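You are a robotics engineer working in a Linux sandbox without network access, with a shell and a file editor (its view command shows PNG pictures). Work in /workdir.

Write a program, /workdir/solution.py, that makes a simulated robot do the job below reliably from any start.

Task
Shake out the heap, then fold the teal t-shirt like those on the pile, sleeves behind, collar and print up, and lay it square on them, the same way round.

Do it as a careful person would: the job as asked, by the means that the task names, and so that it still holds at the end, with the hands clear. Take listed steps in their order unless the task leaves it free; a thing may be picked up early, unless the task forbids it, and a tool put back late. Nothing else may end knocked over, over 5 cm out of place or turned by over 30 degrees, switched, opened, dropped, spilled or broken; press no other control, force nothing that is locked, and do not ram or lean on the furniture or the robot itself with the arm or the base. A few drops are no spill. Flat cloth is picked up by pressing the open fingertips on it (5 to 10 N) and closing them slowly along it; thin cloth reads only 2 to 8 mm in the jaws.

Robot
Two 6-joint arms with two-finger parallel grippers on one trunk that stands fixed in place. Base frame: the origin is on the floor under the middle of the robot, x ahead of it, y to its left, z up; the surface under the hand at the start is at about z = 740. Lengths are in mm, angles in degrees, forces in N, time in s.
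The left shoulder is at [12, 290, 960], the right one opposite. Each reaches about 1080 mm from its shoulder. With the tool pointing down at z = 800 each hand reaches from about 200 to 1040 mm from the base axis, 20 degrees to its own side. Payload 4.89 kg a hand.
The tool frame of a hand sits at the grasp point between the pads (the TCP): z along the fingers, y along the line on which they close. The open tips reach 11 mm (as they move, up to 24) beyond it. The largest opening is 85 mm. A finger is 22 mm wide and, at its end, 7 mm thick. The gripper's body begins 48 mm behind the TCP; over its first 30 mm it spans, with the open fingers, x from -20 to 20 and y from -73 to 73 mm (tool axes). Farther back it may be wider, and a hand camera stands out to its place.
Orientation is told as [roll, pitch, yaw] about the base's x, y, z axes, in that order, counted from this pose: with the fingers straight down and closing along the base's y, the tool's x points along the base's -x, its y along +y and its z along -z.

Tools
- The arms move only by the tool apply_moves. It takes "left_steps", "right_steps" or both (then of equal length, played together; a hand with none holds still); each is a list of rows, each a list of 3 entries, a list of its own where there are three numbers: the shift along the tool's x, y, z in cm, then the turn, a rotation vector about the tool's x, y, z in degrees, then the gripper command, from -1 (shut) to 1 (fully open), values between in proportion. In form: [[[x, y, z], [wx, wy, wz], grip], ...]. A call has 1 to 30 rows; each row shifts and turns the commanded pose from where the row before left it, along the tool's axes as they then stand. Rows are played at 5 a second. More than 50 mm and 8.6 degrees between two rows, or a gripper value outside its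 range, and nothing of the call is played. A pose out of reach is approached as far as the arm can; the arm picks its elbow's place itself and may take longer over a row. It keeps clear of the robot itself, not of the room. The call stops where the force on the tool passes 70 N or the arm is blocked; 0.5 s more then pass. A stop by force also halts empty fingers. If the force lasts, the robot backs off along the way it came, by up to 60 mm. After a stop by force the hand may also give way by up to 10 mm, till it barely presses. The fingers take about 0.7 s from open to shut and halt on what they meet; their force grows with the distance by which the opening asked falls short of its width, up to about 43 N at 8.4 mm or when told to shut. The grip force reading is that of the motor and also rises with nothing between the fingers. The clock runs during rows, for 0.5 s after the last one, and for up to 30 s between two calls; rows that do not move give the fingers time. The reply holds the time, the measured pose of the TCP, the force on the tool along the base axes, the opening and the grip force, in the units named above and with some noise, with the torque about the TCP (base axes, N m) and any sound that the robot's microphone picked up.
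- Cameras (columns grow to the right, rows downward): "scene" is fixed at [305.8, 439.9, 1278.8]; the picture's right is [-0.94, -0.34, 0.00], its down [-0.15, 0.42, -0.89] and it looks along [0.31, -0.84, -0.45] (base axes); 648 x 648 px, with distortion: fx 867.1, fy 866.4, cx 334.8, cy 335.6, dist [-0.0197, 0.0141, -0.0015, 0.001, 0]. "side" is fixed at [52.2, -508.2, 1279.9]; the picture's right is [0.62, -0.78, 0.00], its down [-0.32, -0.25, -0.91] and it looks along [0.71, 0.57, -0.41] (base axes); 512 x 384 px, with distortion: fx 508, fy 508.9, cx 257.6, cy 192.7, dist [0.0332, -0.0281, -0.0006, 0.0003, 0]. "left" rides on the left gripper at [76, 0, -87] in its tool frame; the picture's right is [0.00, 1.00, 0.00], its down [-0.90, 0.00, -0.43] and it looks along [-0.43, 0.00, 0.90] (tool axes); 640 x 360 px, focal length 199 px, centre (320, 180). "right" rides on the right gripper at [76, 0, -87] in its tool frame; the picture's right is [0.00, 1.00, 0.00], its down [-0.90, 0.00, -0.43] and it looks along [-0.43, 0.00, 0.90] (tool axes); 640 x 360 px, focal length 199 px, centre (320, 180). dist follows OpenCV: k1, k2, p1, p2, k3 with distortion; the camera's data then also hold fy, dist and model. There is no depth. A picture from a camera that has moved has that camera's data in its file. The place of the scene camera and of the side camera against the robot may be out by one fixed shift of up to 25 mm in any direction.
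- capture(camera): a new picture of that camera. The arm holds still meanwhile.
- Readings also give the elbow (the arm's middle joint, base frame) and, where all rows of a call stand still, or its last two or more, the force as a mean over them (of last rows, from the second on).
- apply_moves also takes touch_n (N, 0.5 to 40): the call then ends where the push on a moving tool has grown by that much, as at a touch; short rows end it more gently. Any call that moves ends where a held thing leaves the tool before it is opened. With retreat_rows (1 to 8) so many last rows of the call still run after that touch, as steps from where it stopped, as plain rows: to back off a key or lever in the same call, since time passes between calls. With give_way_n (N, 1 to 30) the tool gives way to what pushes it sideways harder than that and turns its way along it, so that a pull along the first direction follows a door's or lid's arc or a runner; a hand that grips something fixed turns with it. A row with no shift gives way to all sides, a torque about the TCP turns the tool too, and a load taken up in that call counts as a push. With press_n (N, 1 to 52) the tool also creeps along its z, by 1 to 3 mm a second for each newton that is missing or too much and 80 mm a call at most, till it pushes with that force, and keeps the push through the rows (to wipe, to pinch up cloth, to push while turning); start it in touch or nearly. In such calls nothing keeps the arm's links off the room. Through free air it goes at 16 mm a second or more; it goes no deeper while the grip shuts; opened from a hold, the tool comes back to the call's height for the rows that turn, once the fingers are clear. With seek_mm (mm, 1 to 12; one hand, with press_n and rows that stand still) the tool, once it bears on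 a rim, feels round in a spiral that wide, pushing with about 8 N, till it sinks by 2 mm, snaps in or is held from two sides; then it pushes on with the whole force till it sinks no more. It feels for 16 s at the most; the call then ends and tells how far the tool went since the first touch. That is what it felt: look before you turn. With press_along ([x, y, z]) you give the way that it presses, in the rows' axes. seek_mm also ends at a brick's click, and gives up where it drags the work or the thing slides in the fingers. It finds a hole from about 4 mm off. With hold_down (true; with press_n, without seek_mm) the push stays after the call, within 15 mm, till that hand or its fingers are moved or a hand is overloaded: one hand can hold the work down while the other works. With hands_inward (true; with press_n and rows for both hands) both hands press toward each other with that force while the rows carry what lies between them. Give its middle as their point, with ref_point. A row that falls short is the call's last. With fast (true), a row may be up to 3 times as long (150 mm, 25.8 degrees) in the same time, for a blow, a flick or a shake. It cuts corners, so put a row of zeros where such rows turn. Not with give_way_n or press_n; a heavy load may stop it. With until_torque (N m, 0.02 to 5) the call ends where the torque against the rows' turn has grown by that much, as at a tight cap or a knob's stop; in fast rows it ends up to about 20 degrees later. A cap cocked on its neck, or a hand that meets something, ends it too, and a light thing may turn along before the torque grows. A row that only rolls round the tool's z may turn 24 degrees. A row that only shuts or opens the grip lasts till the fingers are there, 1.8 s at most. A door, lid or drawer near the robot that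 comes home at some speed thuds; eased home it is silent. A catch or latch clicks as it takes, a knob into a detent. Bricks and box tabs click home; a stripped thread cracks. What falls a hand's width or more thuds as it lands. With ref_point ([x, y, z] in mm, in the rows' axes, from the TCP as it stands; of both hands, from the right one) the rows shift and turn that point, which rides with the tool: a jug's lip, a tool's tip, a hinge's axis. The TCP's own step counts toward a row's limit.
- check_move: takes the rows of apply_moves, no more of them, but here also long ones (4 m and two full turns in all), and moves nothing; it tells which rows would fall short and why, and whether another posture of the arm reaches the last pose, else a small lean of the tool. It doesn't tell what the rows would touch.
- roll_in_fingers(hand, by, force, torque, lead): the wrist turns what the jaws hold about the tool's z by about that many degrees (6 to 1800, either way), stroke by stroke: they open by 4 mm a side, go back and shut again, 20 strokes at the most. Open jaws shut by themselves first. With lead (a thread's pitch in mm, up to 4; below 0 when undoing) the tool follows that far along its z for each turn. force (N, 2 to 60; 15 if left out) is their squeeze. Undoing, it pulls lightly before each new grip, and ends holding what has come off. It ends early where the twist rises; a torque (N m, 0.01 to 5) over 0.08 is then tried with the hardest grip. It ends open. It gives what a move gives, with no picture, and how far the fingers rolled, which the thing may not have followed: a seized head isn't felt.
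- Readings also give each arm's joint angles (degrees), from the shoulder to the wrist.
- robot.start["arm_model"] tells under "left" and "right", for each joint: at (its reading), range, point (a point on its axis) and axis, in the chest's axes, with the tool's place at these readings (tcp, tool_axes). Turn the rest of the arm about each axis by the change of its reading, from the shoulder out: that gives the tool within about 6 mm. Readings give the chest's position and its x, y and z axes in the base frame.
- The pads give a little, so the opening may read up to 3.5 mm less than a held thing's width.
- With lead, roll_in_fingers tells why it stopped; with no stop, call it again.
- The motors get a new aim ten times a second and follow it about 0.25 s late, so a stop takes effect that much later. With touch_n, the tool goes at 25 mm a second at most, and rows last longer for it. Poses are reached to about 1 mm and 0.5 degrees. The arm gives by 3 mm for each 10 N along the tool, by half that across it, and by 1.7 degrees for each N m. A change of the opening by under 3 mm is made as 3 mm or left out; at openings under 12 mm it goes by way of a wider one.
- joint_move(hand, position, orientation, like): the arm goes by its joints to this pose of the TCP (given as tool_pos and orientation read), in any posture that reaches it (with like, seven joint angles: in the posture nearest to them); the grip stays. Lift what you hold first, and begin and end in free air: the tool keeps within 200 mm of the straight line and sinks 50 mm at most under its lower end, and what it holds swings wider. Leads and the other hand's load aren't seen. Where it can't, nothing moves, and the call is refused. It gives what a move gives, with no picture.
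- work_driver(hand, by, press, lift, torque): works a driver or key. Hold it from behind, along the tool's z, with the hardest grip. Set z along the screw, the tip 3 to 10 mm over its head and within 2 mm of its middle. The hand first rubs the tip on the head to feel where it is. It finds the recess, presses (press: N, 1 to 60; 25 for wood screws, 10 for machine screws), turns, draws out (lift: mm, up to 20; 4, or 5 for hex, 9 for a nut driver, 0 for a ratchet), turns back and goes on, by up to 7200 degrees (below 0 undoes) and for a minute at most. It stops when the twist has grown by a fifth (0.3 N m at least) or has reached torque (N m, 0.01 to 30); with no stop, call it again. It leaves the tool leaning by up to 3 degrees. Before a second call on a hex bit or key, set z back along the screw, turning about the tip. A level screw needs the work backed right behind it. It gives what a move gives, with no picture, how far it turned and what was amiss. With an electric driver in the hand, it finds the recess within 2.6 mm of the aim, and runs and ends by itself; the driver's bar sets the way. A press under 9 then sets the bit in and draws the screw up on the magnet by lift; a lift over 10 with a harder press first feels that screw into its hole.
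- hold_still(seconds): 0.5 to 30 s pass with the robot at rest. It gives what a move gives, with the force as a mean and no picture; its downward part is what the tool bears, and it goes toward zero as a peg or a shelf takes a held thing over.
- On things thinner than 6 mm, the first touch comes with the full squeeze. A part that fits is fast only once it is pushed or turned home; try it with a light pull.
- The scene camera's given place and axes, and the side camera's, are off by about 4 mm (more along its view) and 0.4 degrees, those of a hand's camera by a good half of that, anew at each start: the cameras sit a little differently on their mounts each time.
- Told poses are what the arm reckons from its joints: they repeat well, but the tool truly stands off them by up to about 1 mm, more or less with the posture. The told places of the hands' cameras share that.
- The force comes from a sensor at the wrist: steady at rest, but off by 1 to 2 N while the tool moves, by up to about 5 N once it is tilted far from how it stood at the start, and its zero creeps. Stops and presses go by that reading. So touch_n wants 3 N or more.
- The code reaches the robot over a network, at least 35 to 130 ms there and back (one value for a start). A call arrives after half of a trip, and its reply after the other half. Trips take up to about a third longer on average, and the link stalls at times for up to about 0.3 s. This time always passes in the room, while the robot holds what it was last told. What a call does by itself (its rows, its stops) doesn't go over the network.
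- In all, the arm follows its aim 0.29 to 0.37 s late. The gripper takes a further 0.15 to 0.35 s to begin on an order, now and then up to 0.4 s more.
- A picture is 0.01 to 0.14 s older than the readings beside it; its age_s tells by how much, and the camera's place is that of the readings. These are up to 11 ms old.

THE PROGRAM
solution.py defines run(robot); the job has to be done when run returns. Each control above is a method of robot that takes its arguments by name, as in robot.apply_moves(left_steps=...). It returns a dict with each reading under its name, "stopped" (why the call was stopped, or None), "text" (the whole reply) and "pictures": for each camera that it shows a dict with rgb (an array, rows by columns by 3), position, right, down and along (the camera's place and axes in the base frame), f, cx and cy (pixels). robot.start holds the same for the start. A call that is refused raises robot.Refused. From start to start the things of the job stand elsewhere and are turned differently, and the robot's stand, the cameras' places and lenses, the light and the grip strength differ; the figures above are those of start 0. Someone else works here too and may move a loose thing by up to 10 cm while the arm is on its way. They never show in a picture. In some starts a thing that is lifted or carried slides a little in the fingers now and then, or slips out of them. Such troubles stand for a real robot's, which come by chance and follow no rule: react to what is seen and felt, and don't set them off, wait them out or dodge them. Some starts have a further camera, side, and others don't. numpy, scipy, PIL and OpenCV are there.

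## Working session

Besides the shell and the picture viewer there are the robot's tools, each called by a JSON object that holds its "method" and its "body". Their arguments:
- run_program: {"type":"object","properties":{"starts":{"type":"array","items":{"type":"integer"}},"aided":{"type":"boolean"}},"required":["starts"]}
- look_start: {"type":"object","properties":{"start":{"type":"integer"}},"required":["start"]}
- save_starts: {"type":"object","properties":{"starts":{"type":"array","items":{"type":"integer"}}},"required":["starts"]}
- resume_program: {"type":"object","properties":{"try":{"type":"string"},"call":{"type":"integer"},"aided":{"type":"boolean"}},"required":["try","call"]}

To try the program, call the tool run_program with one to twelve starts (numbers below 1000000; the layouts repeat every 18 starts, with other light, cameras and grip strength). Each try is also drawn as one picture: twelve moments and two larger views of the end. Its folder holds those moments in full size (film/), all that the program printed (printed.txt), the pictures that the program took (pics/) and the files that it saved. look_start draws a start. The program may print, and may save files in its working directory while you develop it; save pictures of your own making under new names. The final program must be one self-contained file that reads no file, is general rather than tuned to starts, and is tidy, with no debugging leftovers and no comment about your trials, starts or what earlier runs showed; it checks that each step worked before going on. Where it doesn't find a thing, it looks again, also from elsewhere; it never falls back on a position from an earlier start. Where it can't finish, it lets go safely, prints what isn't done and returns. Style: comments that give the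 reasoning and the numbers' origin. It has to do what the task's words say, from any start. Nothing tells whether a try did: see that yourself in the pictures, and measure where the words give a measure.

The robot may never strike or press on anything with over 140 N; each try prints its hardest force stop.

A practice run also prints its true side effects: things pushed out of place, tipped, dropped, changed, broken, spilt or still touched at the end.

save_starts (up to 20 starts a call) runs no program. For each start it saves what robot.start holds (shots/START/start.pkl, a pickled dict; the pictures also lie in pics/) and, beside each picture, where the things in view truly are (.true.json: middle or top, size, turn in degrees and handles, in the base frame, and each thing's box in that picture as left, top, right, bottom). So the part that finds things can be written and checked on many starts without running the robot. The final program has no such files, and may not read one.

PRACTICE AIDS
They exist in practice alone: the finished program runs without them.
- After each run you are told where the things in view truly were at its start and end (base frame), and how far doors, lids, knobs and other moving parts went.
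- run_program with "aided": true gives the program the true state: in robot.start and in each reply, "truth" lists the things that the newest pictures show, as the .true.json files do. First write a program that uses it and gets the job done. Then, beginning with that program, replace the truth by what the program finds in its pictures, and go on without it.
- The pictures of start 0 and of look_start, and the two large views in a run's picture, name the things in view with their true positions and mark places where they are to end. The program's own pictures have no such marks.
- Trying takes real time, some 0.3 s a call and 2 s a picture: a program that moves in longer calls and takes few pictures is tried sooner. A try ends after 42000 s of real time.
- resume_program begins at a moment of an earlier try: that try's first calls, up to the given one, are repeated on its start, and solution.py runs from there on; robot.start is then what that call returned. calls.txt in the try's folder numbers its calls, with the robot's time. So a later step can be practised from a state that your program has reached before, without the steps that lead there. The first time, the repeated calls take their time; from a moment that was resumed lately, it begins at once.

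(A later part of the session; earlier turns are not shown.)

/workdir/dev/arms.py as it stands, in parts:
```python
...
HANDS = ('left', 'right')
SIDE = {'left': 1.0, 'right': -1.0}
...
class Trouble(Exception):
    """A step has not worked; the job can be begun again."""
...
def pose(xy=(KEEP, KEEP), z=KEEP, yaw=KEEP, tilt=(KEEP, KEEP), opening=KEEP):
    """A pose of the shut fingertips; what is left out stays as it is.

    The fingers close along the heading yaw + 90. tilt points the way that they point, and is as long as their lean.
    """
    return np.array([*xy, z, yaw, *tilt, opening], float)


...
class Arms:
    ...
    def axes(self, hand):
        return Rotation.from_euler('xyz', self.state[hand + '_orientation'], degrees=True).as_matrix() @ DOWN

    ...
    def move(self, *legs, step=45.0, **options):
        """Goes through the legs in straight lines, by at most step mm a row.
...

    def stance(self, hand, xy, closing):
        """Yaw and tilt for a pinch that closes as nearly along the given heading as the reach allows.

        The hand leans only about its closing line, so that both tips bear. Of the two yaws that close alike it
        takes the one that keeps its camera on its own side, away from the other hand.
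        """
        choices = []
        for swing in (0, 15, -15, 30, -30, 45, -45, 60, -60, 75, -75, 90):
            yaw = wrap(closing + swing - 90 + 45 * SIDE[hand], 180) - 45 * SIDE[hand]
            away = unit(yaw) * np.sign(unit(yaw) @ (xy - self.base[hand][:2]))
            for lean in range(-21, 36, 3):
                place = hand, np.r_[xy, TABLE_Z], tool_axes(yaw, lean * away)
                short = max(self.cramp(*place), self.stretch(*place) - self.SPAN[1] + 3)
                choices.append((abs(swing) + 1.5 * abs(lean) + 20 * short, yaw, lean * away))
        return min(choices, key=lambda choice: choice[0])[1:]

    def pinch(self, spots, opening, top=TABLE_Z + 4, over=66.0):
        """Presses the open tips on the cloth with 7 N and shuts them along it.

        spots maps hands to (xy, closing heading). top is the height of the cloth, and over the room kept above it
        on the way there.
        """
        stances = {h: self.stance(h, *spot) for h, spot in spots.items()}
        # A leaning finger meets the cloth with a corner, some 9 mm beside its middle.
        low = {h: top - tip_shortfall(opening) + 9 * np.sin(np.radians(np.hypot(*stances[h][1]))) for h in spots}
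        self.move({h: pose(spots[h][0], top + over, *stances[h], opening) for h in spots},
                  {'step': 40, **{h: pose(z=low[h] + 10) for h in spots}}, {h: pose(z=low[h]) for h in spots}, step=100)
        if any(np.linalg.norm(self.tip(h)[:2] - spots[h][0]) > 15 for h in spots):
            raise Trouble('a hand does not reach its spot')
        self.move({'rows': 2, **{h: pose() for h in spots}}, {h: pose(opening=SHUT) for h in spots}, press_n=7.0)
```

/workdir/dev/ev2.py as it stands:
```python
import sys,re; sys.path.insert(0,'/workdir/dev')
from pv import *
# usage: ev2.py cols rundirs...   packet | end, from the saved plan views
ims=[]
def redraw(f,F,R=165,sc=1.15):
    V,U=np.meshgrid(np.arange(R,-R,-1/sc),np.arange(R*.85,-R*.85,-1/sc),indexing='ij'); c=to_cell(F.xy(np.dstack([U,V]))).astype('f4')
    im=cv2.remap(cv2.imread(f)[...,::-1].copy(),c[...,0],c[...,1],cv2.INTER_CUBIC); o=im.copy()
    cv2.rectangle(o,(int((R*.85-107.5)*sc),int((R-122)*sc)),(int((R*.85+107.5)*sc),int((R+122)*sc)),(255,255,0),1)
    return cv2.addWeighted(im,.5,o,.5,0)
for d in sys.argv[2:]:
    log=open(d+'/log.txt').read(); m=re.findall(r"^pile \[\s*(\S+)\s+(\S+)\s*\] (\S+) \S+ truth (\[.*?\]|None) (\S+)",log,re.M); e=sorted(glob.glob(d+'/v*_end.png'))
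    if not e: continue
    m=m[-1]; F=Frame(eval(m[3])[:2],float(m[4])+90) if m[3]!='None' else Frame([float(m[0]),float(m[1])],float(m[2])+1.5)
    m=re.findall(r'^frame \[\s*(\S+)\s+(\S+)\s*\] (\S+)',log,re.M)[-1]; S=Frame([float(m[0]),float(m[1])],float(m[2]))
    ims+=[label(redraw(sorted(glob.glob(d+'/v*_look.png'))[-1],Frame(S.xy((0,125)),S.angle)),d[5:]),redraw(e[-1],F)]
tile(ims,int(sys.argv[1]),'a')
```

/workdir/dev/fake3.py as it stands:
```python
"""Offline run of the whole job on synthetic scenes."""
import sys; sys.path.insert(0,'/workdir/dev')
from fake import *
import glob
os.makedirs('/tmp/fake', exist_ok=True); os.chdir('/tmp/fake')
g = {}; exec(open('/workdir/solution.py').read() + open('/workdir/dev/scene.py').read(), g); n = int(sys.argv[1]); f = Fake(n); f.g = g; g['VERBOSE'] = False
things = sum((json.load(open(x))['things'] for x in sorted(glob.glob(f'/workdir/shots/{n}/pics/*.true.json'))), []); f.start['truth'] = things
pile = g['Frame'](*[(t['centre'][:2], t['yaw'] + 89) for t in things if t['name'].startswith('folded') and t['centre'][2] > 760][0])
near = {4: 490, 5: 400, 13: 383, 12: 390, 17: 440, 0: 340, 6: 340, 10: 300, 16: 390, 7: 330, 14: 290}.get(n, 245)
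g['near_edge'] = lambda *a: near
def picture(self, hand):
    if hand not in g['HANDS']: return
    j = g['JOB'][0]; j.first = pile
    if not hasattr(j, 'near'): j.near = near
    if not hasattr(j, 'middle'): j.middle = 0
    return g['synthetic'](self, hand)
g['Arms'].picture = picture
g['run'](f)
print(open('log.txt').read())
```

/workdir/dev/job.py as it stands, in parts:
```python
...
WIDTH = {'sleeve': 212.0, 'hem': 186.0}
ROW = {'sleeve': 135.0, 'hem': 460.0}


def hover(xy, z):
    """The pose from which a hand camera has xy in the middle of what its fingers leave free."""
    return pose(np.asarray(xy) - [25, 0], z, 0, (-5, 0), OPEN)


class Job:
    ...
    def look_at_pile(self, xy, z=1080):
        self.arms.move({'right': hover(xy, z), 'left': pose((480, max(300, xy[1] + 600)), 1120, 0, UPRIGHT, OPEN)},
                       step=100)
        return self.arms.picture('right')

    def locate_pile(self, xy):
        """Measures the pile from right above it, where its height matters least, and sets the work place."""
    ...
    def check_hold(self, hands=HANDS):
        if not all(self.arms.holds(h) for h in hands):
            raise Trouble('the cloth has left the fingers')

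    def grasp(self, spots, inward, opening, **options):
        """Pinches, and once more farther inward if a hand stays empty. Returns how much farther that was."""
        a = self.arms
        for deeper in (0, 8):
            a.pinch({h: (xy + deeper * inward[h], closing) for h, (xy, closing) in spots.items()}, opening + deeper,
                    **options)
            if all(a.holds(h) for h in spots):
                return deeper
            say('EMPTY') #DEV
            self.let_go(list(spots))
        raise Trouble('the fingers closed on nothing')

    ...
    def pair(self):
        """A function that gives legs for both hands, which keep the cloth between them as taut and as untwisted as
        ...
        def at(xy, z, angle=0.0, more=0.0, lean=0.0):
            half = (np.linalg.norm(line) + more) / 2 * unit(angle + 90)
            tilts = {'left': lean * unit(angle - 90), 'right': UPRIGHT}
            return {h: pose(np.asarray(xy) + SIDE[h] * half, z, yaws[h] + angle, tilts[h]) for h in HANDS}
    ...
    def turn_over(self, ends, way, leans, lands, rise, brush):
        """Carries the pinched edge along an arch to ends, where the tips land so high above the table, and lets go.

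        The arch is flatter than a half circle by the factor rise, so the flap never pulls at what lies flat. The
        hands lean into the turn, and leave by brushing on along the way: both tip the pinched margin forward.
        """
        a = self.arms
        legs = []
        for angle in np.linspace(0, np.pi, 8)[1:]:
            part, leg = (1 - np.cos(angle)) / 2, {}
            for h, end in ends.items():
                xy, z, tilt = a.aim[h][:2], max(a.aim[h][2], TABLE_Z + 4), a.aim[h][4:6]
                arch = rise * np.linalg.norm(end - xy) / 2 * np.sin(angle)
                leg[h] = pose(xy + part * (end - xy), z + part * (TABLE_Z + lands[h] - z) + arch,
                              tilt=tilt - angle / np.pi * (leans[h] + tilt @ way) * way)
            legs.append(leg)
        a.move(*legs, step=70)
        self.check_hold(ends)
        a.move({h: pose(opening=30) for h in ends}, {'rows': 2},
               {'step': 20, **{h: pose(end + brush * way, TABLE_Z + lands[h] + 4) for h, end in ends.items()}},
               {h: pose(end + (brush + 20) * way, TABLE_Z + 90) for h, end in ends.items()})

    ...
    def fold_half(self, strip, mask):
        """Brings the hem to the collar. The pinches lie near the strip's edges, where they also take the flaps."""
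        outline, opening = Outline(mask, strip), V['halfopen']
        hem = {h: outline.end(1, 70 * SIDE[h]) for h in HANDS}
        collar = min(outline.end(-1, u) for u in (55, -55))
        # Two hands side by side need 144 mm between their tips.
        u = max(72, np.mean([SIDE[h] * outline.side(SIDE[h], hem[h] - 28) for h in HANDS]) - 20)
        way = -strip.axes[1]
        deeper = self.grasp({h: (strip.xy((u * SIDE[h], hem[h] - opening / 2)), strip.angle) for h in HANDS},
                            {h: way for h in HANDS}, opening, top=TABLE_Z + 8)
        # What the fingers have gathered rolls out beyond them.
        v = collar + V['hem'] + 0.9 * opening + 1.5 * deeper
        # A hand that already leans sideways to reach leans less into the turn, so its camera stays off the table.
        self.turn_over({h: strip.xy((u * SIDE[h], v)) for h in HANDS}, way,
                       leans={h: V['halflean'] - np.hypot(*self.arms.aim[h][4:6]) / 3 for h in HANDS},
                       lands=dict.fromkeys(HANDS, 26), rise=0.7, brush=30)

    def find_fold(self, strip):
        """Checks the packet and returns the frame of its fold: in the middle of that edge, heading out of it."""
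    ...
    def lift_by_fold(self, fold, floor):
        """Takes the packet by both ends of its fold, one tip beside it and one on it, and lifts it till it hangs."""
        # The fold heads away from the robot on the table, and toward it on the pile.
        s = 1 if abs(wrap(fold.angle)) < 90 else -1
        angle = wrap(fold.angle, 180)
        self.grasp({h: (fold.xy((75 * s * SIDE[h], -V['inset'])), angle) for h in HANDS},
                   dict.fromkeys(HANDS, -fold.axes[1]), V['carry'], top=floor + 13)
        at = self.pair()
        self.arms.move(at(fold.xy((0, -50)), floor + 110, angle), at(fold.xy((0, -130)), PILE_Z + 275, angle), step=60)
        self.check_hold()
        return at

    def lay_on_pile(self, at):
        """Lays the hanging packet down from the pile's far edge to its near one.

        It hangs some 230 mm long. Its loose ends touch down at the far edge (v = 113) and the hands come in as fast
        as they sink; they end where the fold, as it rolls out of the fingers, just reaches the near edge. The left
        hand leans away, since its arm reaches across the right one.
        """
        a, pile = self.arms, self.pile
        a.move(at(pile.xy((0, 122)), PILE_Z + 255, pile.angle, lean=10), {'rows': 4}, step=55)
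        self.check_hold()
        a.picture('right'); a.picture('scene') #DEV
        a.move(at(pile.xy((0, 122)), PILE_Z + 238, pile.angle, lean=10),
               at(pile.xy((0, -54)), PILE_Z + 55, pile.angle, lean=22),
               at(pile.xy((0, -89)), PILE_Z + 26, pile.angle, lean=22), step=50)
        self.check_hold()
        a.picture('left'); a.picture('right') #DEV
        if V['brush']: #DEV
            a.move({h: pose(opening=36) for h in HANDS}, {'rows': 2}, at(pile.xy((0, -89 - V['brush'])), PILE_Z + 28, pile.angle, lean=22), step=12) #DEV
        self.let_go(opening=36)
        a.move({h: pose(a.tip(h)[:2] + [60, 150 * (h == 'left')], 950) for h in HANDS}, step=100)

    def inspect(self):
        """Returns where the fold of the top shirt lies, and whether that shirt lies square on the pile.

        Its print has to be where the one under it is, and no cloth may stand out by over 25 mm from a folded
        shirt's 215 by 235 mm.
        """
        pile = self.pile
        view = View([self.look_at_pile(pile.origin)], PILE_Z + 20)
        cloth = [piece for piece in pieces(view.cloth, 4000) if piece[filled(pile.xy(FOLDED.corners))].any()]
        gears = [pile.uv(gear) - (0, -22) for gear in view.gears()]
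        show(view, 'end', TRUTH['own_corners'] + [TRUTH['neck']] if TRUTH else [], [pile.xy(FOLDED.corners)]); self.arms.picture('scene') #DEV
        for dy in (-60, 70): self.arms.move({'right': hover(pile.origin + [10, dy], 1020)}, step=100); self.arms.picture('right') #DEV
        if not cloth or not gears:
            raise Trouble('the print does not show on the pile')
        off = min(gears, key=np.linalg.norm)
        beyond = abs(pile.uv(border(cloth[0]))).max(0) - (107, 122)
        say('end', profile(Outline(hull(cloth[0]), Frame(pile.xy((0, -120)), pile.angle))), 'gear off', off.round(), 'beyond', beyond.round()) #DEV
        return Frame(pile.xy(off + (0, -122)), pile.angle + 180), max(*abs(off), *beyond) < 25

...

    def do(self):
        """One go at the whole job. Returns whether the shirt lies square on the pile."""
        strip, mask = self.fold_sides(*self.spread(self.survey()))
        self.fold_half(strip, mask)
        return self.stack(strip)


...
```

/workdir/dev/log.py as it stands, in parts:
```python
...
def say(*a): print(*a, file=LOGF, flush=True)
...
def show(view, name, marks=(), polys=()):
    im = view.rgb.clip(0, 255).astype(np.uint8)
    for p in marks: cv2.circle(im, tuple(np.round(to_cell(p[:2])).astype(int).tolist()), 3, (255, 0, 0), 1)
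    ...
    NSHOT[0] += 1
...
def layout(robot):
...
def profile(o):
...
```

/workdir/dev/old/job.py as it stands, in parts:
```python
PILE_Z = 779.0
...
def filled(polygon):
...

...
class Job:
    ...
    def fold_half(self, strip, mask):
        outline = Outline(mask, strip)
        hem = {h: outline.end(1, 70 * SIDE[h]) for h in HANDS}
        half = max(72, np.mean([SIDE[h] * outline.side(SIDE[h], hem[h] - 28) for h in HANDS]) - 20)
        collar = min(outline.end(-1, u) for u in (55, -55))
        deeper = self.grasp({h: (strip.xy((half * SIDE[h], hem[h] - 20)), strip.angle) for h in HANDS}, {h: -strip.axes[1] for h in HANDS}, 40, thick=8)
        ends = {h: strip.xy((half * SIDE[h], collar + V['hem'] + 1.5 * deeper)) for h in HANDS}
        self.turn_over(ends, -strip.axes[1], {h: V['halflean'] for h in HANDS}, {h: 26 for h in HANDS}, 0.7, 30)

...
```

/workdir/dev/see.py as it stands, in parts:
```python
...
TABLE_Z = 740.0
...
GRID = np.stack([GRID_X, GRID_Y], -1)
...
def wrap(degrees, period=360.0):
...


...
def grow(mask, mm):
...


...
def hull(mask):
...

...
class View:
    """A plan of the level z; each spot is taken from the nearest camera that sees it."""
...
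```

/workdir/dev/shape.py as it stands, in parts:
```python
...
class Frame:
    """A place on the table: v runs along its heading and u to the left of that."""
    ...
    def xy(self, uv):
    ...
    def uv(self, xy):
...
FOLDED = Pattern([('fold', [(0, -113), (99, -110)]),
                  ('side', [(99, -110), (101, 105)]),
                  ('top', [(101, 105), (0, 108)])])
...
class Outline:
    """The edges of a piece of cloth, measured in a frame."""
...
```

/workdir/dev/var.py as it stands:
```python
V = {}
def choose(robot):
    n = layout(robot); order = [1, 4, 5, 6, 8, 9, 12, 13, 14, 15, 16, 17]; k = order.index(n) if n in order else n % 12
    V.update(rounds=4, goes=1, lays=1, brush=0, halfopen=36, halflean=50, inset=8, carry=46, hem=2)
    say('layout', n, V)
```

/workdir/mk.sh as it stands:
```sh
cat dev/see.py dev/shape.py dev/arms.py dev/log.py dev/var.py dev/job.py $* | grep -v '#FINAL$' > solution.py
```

View /workdir/view/a.png

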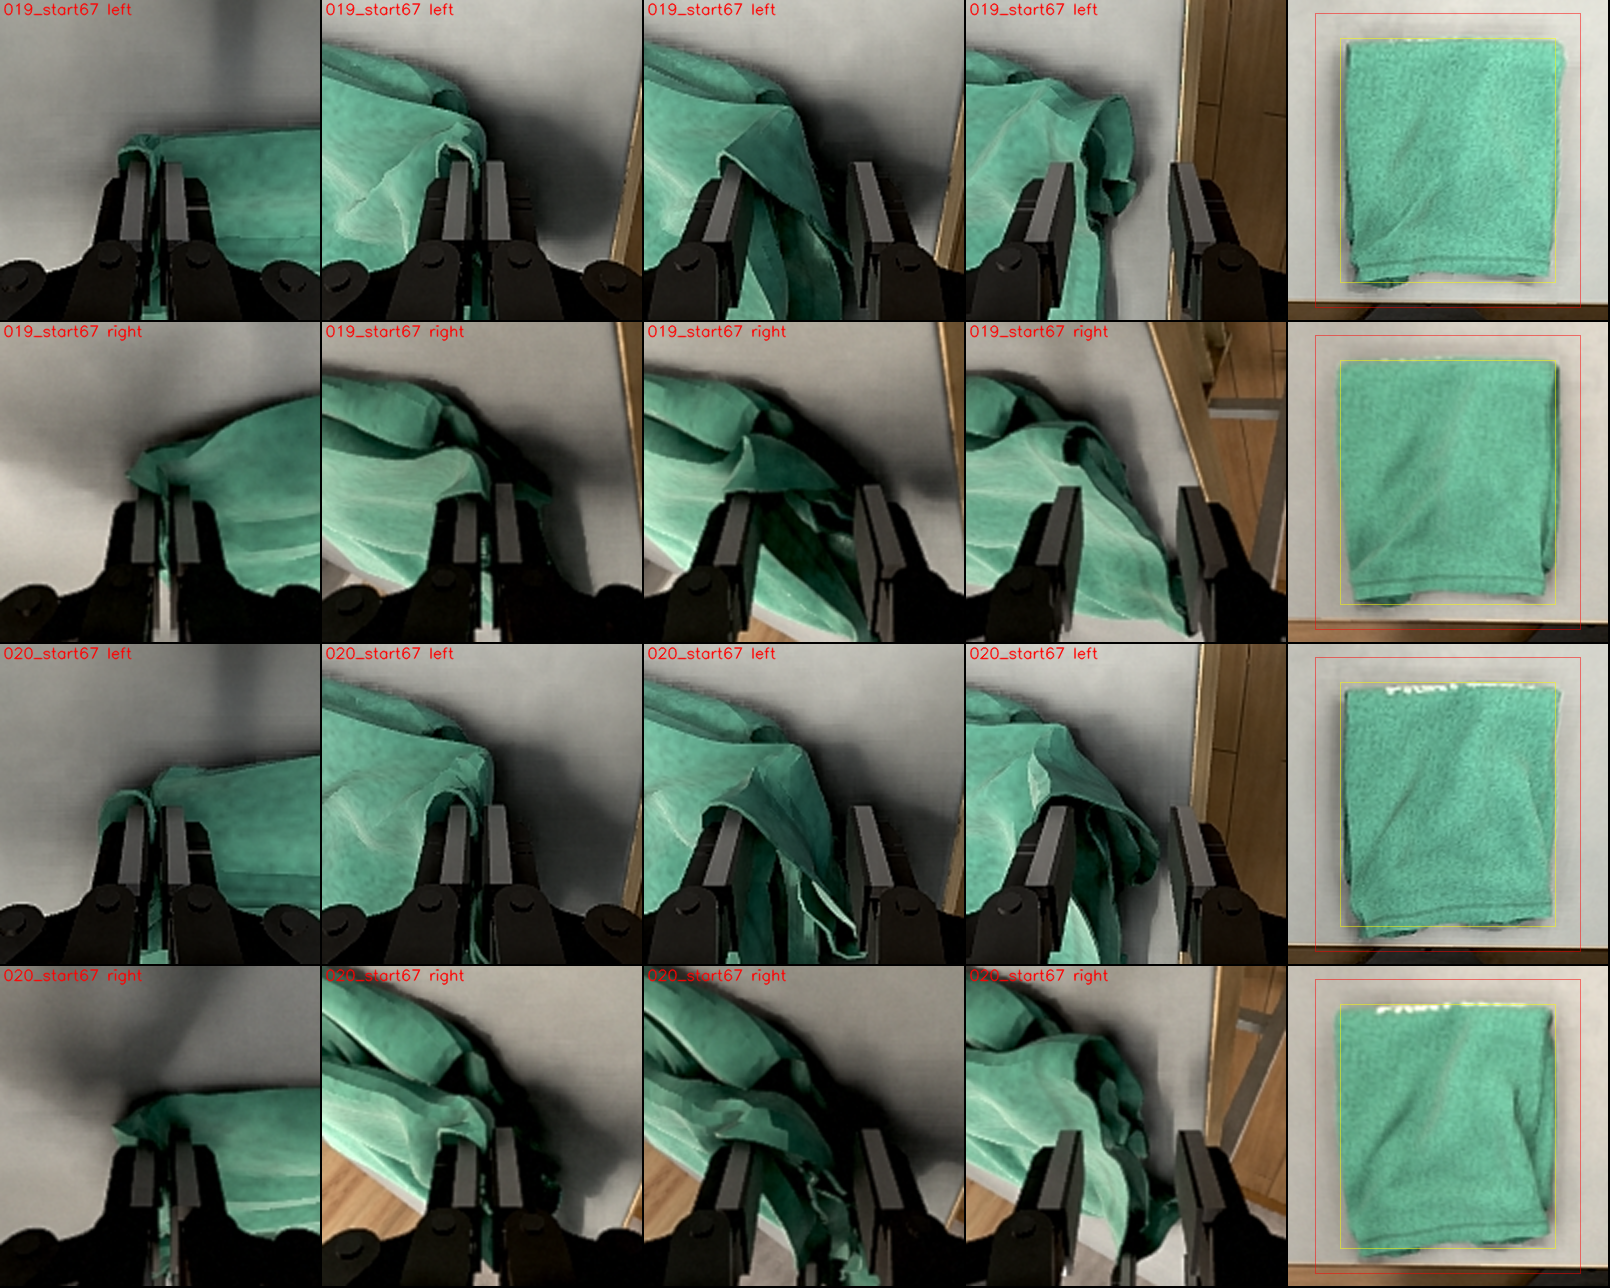

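```bash
cd /workdir && python3 - <<'E'
p='dev/job.py'; s=open(p).read()
s=s.replace("""        outline, opening = Outline(mask, strip), V['halfopen']
""","""        outline = Outline(mask, strip)
        # One tip is set beside the hem. So short a margin springs straight when let go; a longer one stays doubled.
        opening, bite = 40, V['bite']
""")
s=s.replace("""        deeper = self.grasp({h: (strip.xy((u * SIDE[h], hem[h] - opening / 2)), strip.angle) for h in HANDS},
""","""        deeper = self.grasp({h: (strip.xy((u * SIDE[h], hem[h] - bite + opening / 2)), strip.angle) for h in HANDS},
""")
s=s.replace("v = collar + V['hem'] + 0.9 * opening + 1.5 * deeper","v = collar + V['hem'] + bite + 1.5 * deeper")
s=s.replace("V['halflean']","50").replace("-V['inset']","-8").replace("V['carry']","46")
s=s.replace("rise=0.7, brush=30)","rise=0.7, brush=V['halfbrush'])")
s=s.replace("""               {h: pose(end + (brush + 20) * way""","""               {'rows': 1}, {h: pose(end + (brush + 20) * way""")
s=s.replace("""        if V['brush']: #DEV
""","").replace("""            a.move({h: pose(opening=36) for h in HANDS}, {'rows': 2}, at(pile.xy((0, -89 - V['brush'])), PILE_Z + 28, pile.angle, lean=22), step=12) #DEV
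""","")
a=s.index("    def inspect(self)"); b=s.index("    def do(self)")
s=s[:a]+'''    def see_stack(self):
        """The plan of the pile's top, and the cloth of the pile with all that lies on it."""
        view = View([self.look_at_pile(self.pile.origin)], PILE_Z + 20)
        on_pile = filled(self.pile.xy(FOLDED.corners))
        return view, ndimage.binary_propagation(on_pile & view.cloth, mask=view.cloth)

    def inspect(self, bare):
        """Returns where the fold of the top shirt lies, and whether that shirt lies neatly on the pile.

        Its edges don't show against the shirts under it, so it is judged by its print, which lies 95 mm from the
        fold, and by the cloth outside the bare pile. That may lie 25 mm beyond the pile's edges, and 15 mm beyond
        the shirt's own.
        """
        pile = self.pile
        view, cloth = self.see_stack()
        gears = [pile.uv(gear) - (0, 95 - HALF[1]) for gear in view.gears()]
        show(view, 'end', TRUTH['own_corners'] + [TRUTH['neck']] if TRUTH else [], [pile.xy(FOLDED.corners)]); self.arms.picture('scene') #DEV
        for dy in (-60, 70): self.arms.move({'right': hover(pile.origin + [10, dy], 1020)}, step=100); self.arms.picture('right') #DEV
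        if not gears:
            raise Trouble('the print does not show on the pile')
        off, outside = min(gears, key=np.linalg.norm), pile.uv(GRID[cloth & ~grow(bare, 3)])
        shift = max(*abs(off), (abs(outside) - HALF).max(initial=0))
        sticking_out = (abs(outside - off) - HALF).max(initial=0)
        say('end', profile(Outline(hull(cloth), Frame(pile.xy((0, -120)), pile.angle))), 'gear off', off.round(), 'shift', round(shift), 'out', (abs(outside - off) - HALF).max(0, initial=-99).round()) #DEV
        return Frame(pile.xy(off - (0, HALF[1])), pile.angle + 180), shift < 25 and sticking_out < 15

    def stack(self, strip):
        self.locate_pile(self.pile.origin)            # it may have been moved meanwhile
        bare = self.see_stack()[1]
        fold, floor = self.find_fold(strip), TABLE_Z
        for _ in range(V.get('lays', 3)): #DEV
        for _ in range(3): #FINAL
            self.lay_on_pile(self.lift_by_fold(fold, floor))
            fold, neat = self.inspect(bare)
            if V.get('relay') and not _: neat = False #DEV
            if neat:
                return True
            floor = PILE_Z
        return False

'''+s[b:]
s=s.replace("""ROW = {'sleeve': 135.0, 'hem': 460.0}
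""","""ROW = {'sleeve': 135.0, 'hem': 460.0}
HALF = np.array([107.0, 118.0])       # half the width and length of a folded shirt, rounded edges included
""")
open(p,'w').write(s)
open('dev/var.py','w').write('''V = {}
def choose(robot):
    n = layout(robot); order = [1, 4, 5, 13, 17, 8, 10, 7, 0, 2, 3, 11]; k = order.index(n) if n in order else n % 12
    V.update(rounds=4, goes=1, lays=2, relay=True, bite=(22, 26)[k % 2], hem=3, halfbrush=(30, 40)[k // 2 % 2])
    say('layout', n, V)
''')
p='dev/ev2.py'; s=open(p).read()
s=s.replace("redraw(e[-1],F)]","*[redraw(x,F) for x in (e*3)[:int(os.environ.get('N',1))]]]")
open(p,'w').write(s)
E
sh mk.sh; for n in 4 17 1 8 16; do echo == $n; python3 dev/fake3.py $n > /tmp/f$n.txt 2>&1; grep -A1 -E '!!!|EXC|Mishap|Error' /tmp/f$n.txt | cut -c1-200; grep -E "^(Done|Not|end)" /tmp/f$n.txt | sed 's/L.*gear/gear/'; done
```

```text
== 4
   !!! clearance (66, 'w2', 'w2') stretch 640 813 cam z 1009 wx 608
  [    2] t=104.4   | l [771, -426, 1034] [55, -55, -109] F[0.0, 0.0, 0.0] o4.0 | r [798, -573, 1034] [0, 0, 101] F[0.0, 0.0, 0.0] o4.0
   !!! clearance (111, 'w3', 'w2') stretch 462 813 cam z 870 wx 533
  [    2] t=106.6   | l [563, -464, 805] [2, -27, -80] F[0.0, 0.0, 0.0] o4.0 | r [591, -612, 805] [0, 0, 101] F[0.0, 0.0, 0.0] o4.0
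--
   !!! clearance (114, 'fingers', 'fingers') stretch 630 813 cam z 1009 wx 522
  [    3] t=120.6   | l [771, -426, 1034] [55, -55, -109] F[0.0, 0.0, 0.0] o4.0 | r [798, -573, 1034] [0, 0, 101] F[0.0, 0.0, 0.0] o4.0
   !!! clearance (111, 'w3', 'w2') stretch 462 813 cam z 870 wx 533
  [    3] t=122.8   | l [563, -464, 805] [2, -27, -80] F[0.0, 0.0, 0.0] o4.0 | r [591, -612, 805] [0, 0, 101] F[0.0, 0.0, 0.0] o4.0
Done: the shirt lies folded on the pile.
end gear off [  6. -22.] shift 22 out [-99. -99.]
end gear off [  6. -22.] shift 22 out [-99. -99.]
== 17
   !!! clearance (120, 'fingers', 'fingers') stretch 235 800 cam z 789 wx 285
  [    2] t=87.8   | l [489, 202, 766] [50, 0, -90] F[0.0, 0.0, 0.0] o4.0 | r [489, 44, 766] [-35, -39, 88] F[0.0, 0.0, 0.0] o4.0
   !!! clearance (120, 'fingers', 'fingers') stretch 196 359 cam z 789 wx 275
  [    2] t=90.0   | l [439, 202, 830] [38, 0, -90] F[0.0, 0.0, 0.0] o30.0 | r [439, 44, 830] [-35, -39, 88] F[0.0, 0.0, 0.0] o30.0
Done: the shirt lies folded on the pile.
end gear off [  5. -22.] shift 22 out [-99. -99.]
end gear off [  5. -22.] shift 22 out [-99. -99.]
== 1
   !!! clearance (44, 'w3', 'w2') stretch 203 664 cam z 880 wx 277
  [    3] t=114.8   | l [389, -165, 1054] [0, 0, -67] F[0.0, 0.0, 0.0] o4.0 | r [447, -304, 1054] [0, 0, 113] F[0.0, 0.0, 0.0] o4.0
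Done: the shirt lies folded on the pile.
end gear off [  7. -21.] shift 21 out [-99. -99.]
end gear off [  7. -21.] shift 21 out [-99. -99.]
== 8
   !!! clearance (21, 'w3', 'w3') stretch 204 534 cam z 901 wx 305
  [    3] t=112.0   | l [344, -134, 790] [0, 0, -111] F[0.0, 0.0, 0.0] o46.0 | r [290, -273, 792] [0, 9, 69] F[0.0, 0.0, 0.0] o46.0
   !!! clearance (21, 'w3', 'w3') stretch 204 517 cam z 901 wx 305
  [    3] t=113.2 {'press_n': 7.0}  | l [344, -134, 790] [0, 0, -111] F[0.0, 0.0, 0.0] o4.0 | r [290, -273, 792] [0, 9, 69] F[0.0, 0.0, 0.0] o4.0
   !!! clearance (21, 'w3', 'w3') stretch 204 705 cam z 901 wx 305
  [    3] t=115.0   | l [458, -178, 1054] [0, 0, -111] F[0.0, 0.0, 0.0] o4.0 | r [403, -318, 1054] [0, 0, 69] F[0.0, 0.0, 0.0] o4.0
Done: the shirt lies folded on the pile.
end gear off [  3. -22.] shift 22 out [-99. -99.]
end gear off [  3. -22.] shift 22 out [-99. -99.]
== 16
   !!! clearance (16, 'w2', 'w2') stretch 321 697 cam z 901 wx 411
  [    3] t=112.8   | l [411, -286, 790] [0, 0, -60] F[0.0, 0.0, 0.0] o46.0 | r [487, -416, 790] [0, 0, 120] F[0.0, 0.0, 0.0] o46.0
   !!! clearance (16, 'w2', 'w2') stretch 321 684 cam z 901 wx 411
  [    3] t=114.0 {'press_n': 7.0}  | l [411, -286, 790] [0, 0, -60] F[0.0, 0.0, 0.0] o4.0 | r [487, -416, 790] [0, 0, 120] F[0.0, 0.0, 0.0] o4.0
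   !!! clearance (16, 'w2', 'w2') stretch 321 768 cam z 901 wx 411
  [    3] t=115.8   | l [517, -225, 1054] [0, 0, -60] F[0.0, 0.0, 0.0] o4.0 | r [593, -354, 1054] [0, 0, 120] F[0.0, 0.0, 0.0] o4.0
   !!! clearance (35, 'w3', 'w2') stretch 553 768 cam z 1130 wx 517
  [    3] t=117.8   | l [633, -164, 1034] [0, -10, -60] F[0.0, 0.0, 0.0] o4.0 | r [709, -293, 1034] [0, 0, 120] F[0.0, 0.0, 0.0] o4.0
Done: the shirt lies folded on the pile.
end gear off [  7. -21.] shift 21 out [-99. -99.]
end gear off [  7. -21.] shift 21 out [-99. -99.]
```

```bash
cd /workdir && python3 - <<'E'
p='dev/arms.py'; s=open(p).read()
s=s.replace("def stance(self, hand, xy, closing):","def stance(self, hand, xy, closing, wanted=0.0):")
s=s.replace("""        The hand leans only about its closing line, so that both tips bear. Of the two yaws that close alike it
        takes the one that keeps its camera on its own side, away from the other hand.
""","""        The hand leans only about its closing line, so that both tips bear, and as nearly as it can by the wanted
        angle. Of the two yaws that close alike it takes the one that keeps its camera away from the other hand.
""")
s=s.replace("1.5 * abs(lean) +","1.5 * abs(lean - wanted) +")
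s=s.replace("""        spots maps hands to (xy, closing heading). top is the height of the cloth, and over the room kept above it
        on the way there.
""","""        spots maps hands to (xy, closing heading) and perhaps a wanted lean. top is the height of the cloth, and
        over the room kept above it on the way there.
""")
open(p,'w').write(s)
p='dev/job.py'; s=open(p).read()
s=s.replace("""            a.pinch({h: (xy + deeper * inward[h], closing) for h, (xy, closing) in spots.items()}, opening + deeper,
                    **options)
""","""            a.pinch({h: (xy + deeper * inward[h], *how) for h, (xy, *how) in spots.items()}, opening + deeper, **options)
""")
a=s.index("        # The fold heads away from"); b=s.index("    def lay_on_pile")
s=s[:a]+'''        # The fold heads away from the robot on the table. On the pile it heads toward it, and the arms cross.
        s, lean = (1, V['prelean']) if floor == TABLE_Z else (-1, 18)
        angle = wrap(fold.angle, 180)
        self.grasp({'left': (fold.xy((75 * s, -8)), angle, lean), 'right': (fold.xy((-75 * s, -8)), angle)},
                   dict.fromkeys(HANDS, -fold.axes[1]), 46, top=floor + 13)
        at = self.pair()
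        self.arms.move(at(fold.xy((0, -50)), floor + 110, angle, lean=lean),
                       at(fold.xy((0, -130)), PILE_Z + 275, angle, lean=lean), step=60)
        self.check_hold()
        return at

'''+s[b:]
open(p,'w').write(s)
p='dev/var.py'; s=open(p).read()
s=s.replace("hem=3,","hem=3, prelean=(15, 15, 0, 15, 0, 0)[k % 6],")
open(p,'w').write(s)
E
sh mk.sh; for n in 4 1 8 16 7 3 13 14; do echo == $n; python3 dev/fake3.py $n > /tmp/f$n.txt 2>&1; grep -A1 -E '!!!|EXC|Mishap|Error' /tmp/f$n.txt | cut -c1-200 | grep -v 813; done
```

```text
== 4
  [    2] t=104.4   | l [771, -426, 1034] [55, -55, -109] F[0.0, 0.0, 0.0] o4.0 | r [798, -573, 1034] [0, 0, 101] F[0.0, 0.0, 0.0] o4.0
  [    2] t=106.6   | l [563, -464, 805] [2, -27, -80] F[0.0, 0.0, 0.0] o4.0 | r [591, -612, 805] [0, 0, 101] F[0.0, 0.0, 0.0] o4.0
--
  [    3] t=120.6   | l [771, -426, 1034] [55, -55, -109] F[0.0, 0.0, 0.0] o4.0 | r [798, -573, 1034] [0, 0, 101] F[0.0, 0.0, 0.0] o4.0
  [    3] t=122.8   | l [563, -464, 805] [2, -27, -80] F[0.0, 0.0, 0.0] o4.0 | r [591, -612, 805] [0, 0, 101] F[0.0, 0.0, 0.0] o4.0
== 1
== 8
== 16
== 7
== 3
== 13
== 14
```

{"method": "run_program", "body": {"starts": [73,76,77,85,89,80,82,79,72,74,75,83], "aided": true}}

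```text
start 73: the program ran to its end; ended at 185 s after 107 calls; force stops 0; side effects: none; picture: runs/021_start73/film.png
truly, at the start (base frame, mm): teal t-shirt middle [505.0, 48.0, 775.0], its own corners (two of the hem, then the upper outer ends) [[516.0, -16.0, 741.0], [481.0, 44.0, 741.0], [536.0, 150.0, 741.0], [547.0, 64.0, 741.0]], the middle of its top edge [529.0, 60.0, 816.0], 17% lying open; folded teal t-shirt middle [428.0, -237.0, 771.0], turned -68.0 degrees; folded teal t-shirt middle [437.0, -227.0, 750.0], turned -71.0 degrees
truly, at the end (base frame, mm): teal t-shirt middle [439.0, -238.0, 794.0], its own corners (two of the hem, then the upper outer ends) [[515.0, -117.0, 784.0], [574.0, -254.0, 780.0], [514.0, -282.0, 792.0], [459.0, -148.0, 794.0]], the middle of its top edge [545.0, -194.0, 779.0], 29% lying open; folded teal t-shirt middle [428.0, -238.0, 771.0], turned -68.0 degrees; folded teal t-shirt middle [437.0, -227.0, 750.0], turned -71.0 degrees
Done: the shirt lies folded on the pile.

start 76: the program ran to its end; ended at 185 s after 107 calls; force stops 0; side effects: none; picture: runs/021_start76/film.png
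truly, at the start (base frame, mm): teal t-shirt middle [745.0, -224.0, 775.0], its own corners (two of the hem, then the upper outer ends) [[771.0, -284.0, 741.0], [723.0, -233.0, 741.0], [753.0, -118.0, 741.0], [783.0, -199.0, 741.0]], the middle of its top edge [766.0, -207.0, 816.0], 17% lying open; folded teal t-shirt middle [664.0, -522.0, 771.0], turned -80.0 degrees; folded teal t-shirt middle [675.0, -510.0, 750.0], turned -82.0 degrees
truly, at the end (base frame, mm): teal t-shirt middle [669.0, -526.0, 796.0], its own corners (two of the hem, then the upper outer ends) [[759.0, -494.0, 789.0], [804.0, -572.0, 783.0], [696.0, -570.0, 791.0], [687.0, -474.0, 794.0]], the middle of its top edge [783.0, -498.0, 786.0], 28% lying open; folded teal t-shirt middle [663.0, -522.0, 771.0], turned -80.0 degrees; folded teal t-shirt middle [675.0, -510.0, 750.0], turned -82.0 degrees
Done: the shirt lies folded on the pile.

start 77: the program ran to its end; ended at 170 s after 107 calls; force stops 0; side effects: none; picture: runs/021_start77/film.png
truly, at the start (base frame, mm): teal t-shirt middle [670.0, 117.0, 775.0], its own corners (two of the hem, then the upper outer ends) [[703.0, 61.0, 741.0], [649.0, 104.0, 741.0], [665.0, 223.0, 741.0], [705.0, 147.0, 741.0]], the middle of its top edge [689.0, 136.0, 816.0], 17% lying open; folded teal t-shirt middle [617.0, -282.0, 771.0], turned -91.0 degrees; folded teal t-shirt middle [625.0, -280.0, 750.0], turned -94.0 degrees
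truly, at the end (base frame, mm): teal t-shirt middle [618.0, -291.0, 792.0], its own corners (two of the hem, then the upper outer ends) [[741.0, -243.0, 786.0], [736.0, -377.0, 781.0], [647.0, -344.0, 790.0], [658.0, -285.0, 788.0]], the middle of its top edge [741.0, -289.0, 784.0], 29% lying open; folded teal t-shirt middle [616.0, -282.0, 771.0], turned -91.0 degrees; folded teal t-shirt middle [625.0, -280.0, 750.0], turned -94.0 degrees
Done: the shirt lies folded on the pile.

start 85: the program ran to its end; ended at 173 s after 107 calls; force stops 0; side effects: none; picture: runs/021_start85/film.png
truly, at the start (base frame, mm): teal t-shirt middle [658.0, 4.0, 775.0], its own corners (two of the hem, then the upper outer ends) [[688.0, -54.0, 741.0], [636.0, -7.0, 741.0], [657.0, 110.0, 741.0], [693.0, 32.0, 741.0]], the middle of its top edge [678.0, 23.0, 816.0], 17% lying open; folded teal t-shirt middle [570.0, -289.0, 771.0], turned -74.0 degrees; folded teal t-shirt middle [579.0, -276.0, 750.0], turned -77.0 degrees
truly, at the end (base frame, mm): teal t-shirt middle [568.0, -288.0, 793.0], its own corners (two of the hem, then the upper outer ends) [[645.0, -154.0, 774.0], [679.0, -302.0, 790.0], [598.0, -315.0, 787.0], [610.0, -237.0, 790.0]], the middle of its top edge [689.0, -261.0, 778.0], 30% lying open; folded teal t-shirt middle [569.0, -289.0, 771.0], turned -74.0 degrees; folded teal t-shirt middle [579.0, -276.0, 750.0], turned -77.0 degrees
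Not done: the folded shirt is on the pile, but does not lie square on it.

start 89: the program ran to its end; ended at 140 s after 71 calls; force stops 0; side effects: none; picture: runs/021_start89/film.png
truly, at the start (base frame, mm): teal t-shirt middle [731.0, 17.0, 775.0], its own corners (two of the hem, then the upper outer ends) [[744.0, -47.0, 741.0], [707.0, 13.0, 741.0], [761.0, 119.0, 741.0], [773.0, 34.0, 741.0]], the middle of its top edge [755.0, 29.0, 816.0], 17% lying open; folded teal t-shirt middle [666.0, -290.0, 771.0], turned -82.0 degrees; folded teal t-shirt middle [678.0, -279.0, 750.0], turned -85.0 degrees
truly, at the end (base frame, mm): teal t-shirt middle [780.0, 111.0, 759.0], its own corners (two of the hem, then the upper outer ends) [[545.0, 83.0, 773.0], [787.0, 89.0, 783.0], [844.0, 91.0, 752.0], [774.0, 88.0, 746.0]], the middle of its top edge [758.0, 90.0, 742.0], 26% lying open
Mishap: the cloth has left the fingers.
Not done: the shirt is not folded and stacked.

start 80: the program ran to its end; ended at 163 s after 107 calls; force stops 0; side effects: none; picture: runs/021_start80/film.png
truly, at the start (base frame, mm): teal t-shirt middle [428.0, 117.0, 775.0], its own corners (two of the hem, then the upper outer ends) [[425.0, 52.0, 741.0], [403.0, 119.0, 741.0], [481.0, 210.0, 741.0], [473.0, 124.0, 741.0]], the middle of its top edge [454.0, 123.0, 816.0], 17% lying open; folded teal t-shirt middle [438.0, -255.0, 771.0], turned -112.0 degrees; folded teal t-shirt middle [448.0, -252.0, 750.0], turned -114.0 degrees
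truly, at the end (base frame, mm): teal t-shirt middle [436.0, -261.0, 796.0], its own corners (two of the hem, then the upper outer ends) [[540.0, -261.0, 790.0], [522.0, -349.0, 792.0], [429.0, -316.0, 796.0], [496.0, -225.0, 800.0]], the middle of its top edge [546.0, -312.0, 784.0], 27% lying open; folded teal t-shirt middle [438.0, -255.0, 771.0], turned -112.0 degrees; folded teal t-shirt middle [448.0, -252.0, 750.0], turned -114.0 degrees
Done: the shirt lies folded on the pile.

start 82: the program ran to its end; ended at 172 s after 107 calls; force stops 0; side effects: none; picture: runs/021_start82/film.png
truly, at the start (base frame, mm): teal t-shirt middle [585.0, 129.0, 775.0], its own corners (two of the hem, then the upper outer ends) [[629.0, 81.0, 741.0], [567.0, 112.0, 741.0], [556.0, 231.0, 741.0], [611.0, 165.0, 741.0]], the middle of its top edge [599.0, 152.0, 816.0], 17% lying open; folded teal t-shirt middle [499.0, -312.0, 771.0], turned -87.0 degrees; folded teal t-shirt middle [510.0, -305.0, 750.0], turned -89.0 degrees
truly, at the end (base frame, mm): teal t-shirt middle [500.0, -312.0, 795.0], its own corners (two of the hem, then the upper outer ends) [[619.0, -247.0, 784.0], [618.0, -358.0, 793.0], [530.0, -366.0, 801.0], [531.0, -228.0, 795.0]], the middle of its top edge [620.0, -308.0, 788.0], 29% lying open; folded teal t-shirt middle [499.0, -312.0, 771.0], turned -87.0 degrees; folded teal t-shirt middle [510.0, -305.0, 750.0], turned -89.0 degrees
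Done: the shirt lies folded on the pile.

start 79: the program ran to its end; ended at 171 s after 107 calls; force stops 0; side effects: none; picture: runs/021_start79/film.png
truly, at the start (base frame, mm): teal t-shirt middle [509.0, 85.0, 775.0], its own corners (two of the hem, then the upper outer ends) [[530.0, 23.0, 741.0], [486.0, 77.0, 741.0], [524.0, 190.0, 741.0], [548.0, 107.0, 741.0]], the middle of its top edge [531.0, 100.0, 816.0], 17% lying open; folded teal t-shirt middle [525.0, -284.0, 771.0], turned -105.0 degrees; folded teal t-shirt middle [535.0, -285.0, 750.0], turned -108.0 degrees
truly, at the end (base frame, mm): teal t-shirt middle [520.0, -288.0, 793.0], its own corners (two of the hem, then the upper outer ends) [[621.0, -260.0, 798.0], [608.0, -368.0, 789.0], [526.0, -346.0, 791.0], [590.0, -248.0, 794.0]], the middle of its top edge [641.0, -318.0, 779.0], 30% lying open; folded teal t-shirt middle [525.0, -284.0, 771.0], turned -105.0 degrees; folded teal t-shirt middle [535.0, -285.0, 750.0], turned -108.0 degrees
Done: the shirt lies folded on the pile.

start 72: the program ran to its end; ended at 180 s after 107 calls; force stops 0; side effects: none; picture: runs/021_start72/film.png
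truly, at the start (base frame, mm): teal t-shirt middle [637.0, -92.0, 775.0], its own corners (two of the hem, then the upper outer ends) [[684.0, -137.0, 741.0], [620.0, -110.0, 741.0], [603.0, 9.0, 741.0], [662.0, -54.0, 741.0]], the middle of its top edge [651.0, -68.0, 816.0], 17% lying open; folded teal t-shirt middle [506.0, -430.0, 771.0], turned -80.0 degrees; folded teal t-shirt middle [517.0, -418.0, 750.0], turned -83.0 degrees
truly, at the end (base frame, mm): teal t-shirt middle [505.0, -430.0, 795.0], its own corners (two of the hem, then the upper outer ends) [[595.0, -347.0, 788.0], [617.0, -459.0, 794.0], [542.0, -492.0, 795.0], [551.0, -436.0, 789.0]], the middle of its top edge [621.0, -415.0, 783.0], 29% lying open; folded teal t-shirt middle [505.0, -430.0, 771.0], turned -80.0 degrees; folded teal t-shirt middle [517.0, -418.0, 750.0], turned -83.0 degrees
Not done: the folded shirt is on the pile, but does not lie square on it.

start 74: the program ran to its end; ended at 189 s after 107 calls; force stops 0; side effects: none; picture: runs/021_start74/film.png
truly, at the start (base frame, mm): teal t-shirt middle [544.0, -23.0, 775.0], its own corners (two of the hem, then the upper outer ends) [[576.0, -80.0, 741.0], [523.0, -34.0, 741.0], [541.0, 84.0, 741.0], [579.0, 7.0, 741.0]], the middle of its top edge [564.0, -4.0, 816.0], 17% lying open; folded teal t-shirt middle [474.0, -446.0, 771.0], turned -76.0 degrees; folded teal t-shirt middle [484.0, -433.0, 750.0], turned -79.0 degrees
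truly, at the end (base frame, mm): teal t-shirt middle [482.0, -447.0, 795.0], its own corners (two of the hem, then the upper outer ends) [[579.0, -350.0, 776.0], [591.0, -457.0, 795.0], [527.0, -513.0, 790.0], [503.0, -368.0, 793.0]], the middle of its top edge [591.0, -419.0, 790.0], 29% lying open; folded teal t-shirt middle [474.0, -446.0, 771.0], turned -76.0 degrees; folded teal t-shirt middle [484.0, -433.0, 750.0], turned -79.0 degrees
Done: the shirt lies folded on the pile.

start 75: the program ran to its end; ended at 184 s after 107 calls; force stops 0; side effects: none; picture: runs/021_start75/film.png
truly, at the start (base frame, mm): teal t-shirt middle [527.0, -72.0, 775.0], its own corners (two of the hem, then the upper outer ends) [[565.0, -125.0, 741.0], [507.0, -86.0, 741.0], [512.0, 34.0, 741.0], [558.0, -39.0, 741.0]], the middle of its top edge [544.0, -51.0, 816.0], 17% lying open; folded teal t-shirt middle [457.0, -426.0, 771.0], turned -107.0 degrees; folded teal t-shirt middle [466.0, -426.0, 750.0], turned -110.0 degrees
truly, at the end (base frame, mm): teal t-shirt middle [450.0, -434.0, 793.0], its own corners (two of the hem, then the upper outer ends) [[568.0, -416.0, 790.0], [532.0, -518.0, 787.0], [464.0, -501.0, 797.0], [519.0, -393.0, 791.0]], the middle of its top edge [571.0, -468.0, 779.0], 30% lying open; folded teal t-shirt middle [457.0, -426.0, 771.0], turned -107.0 degrees; folded teal t-shirt middle [466.0, -426.0, 750.0], turned -110.0 degrees
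Done: the shirt lies folded on the pile.

start 83: the program ran to its end; ended at 164 s after 107 calls; force stops 0; side effects: none; picture: runs/021_start83/film.png
truly, at the start (base frame, mm): teal t-shirt middle [569.0, -56.0, 775.0], its own corners (two of the hem, then the upper outer ends) [[600.0, -113.0, 741.0], [547.0, -67.0, 741.0], [566.0, 51.0, 741.0], [604.0, -27.0, 741.0]], the middle of its top edge [589.0, -37.0, 816.0], 17% lying open; folded teal t-shirt middle [478.0, -449.0, 771.0], turned -84.0 degrees; folded teal t-shirt middle [490.0, -440.0, 750.0], turned -86.0 degrees
truly, at the end (base frame, mm): teal t-shirt middle [481.0, -453.0, 794.0], its own corners (two of the hem, then the upper outer ends) [[579.0, -402.0, 786.0], [584.0, -498.0, 795.0], [508.0, -462.0, 787.0], [528.0, -390.0, 796.0]], the middle of its top edge [599.0, -456.0, 780.0], 29% lying open; folded teal t-shirt middle [478.0, -449.0, 771.0], turned -84.0 degrees; folded teal t-shirt middle [490.0, -440.0, 750.0], turned -86.0 degrees
Done: the shirt lies folded on the pile.
```

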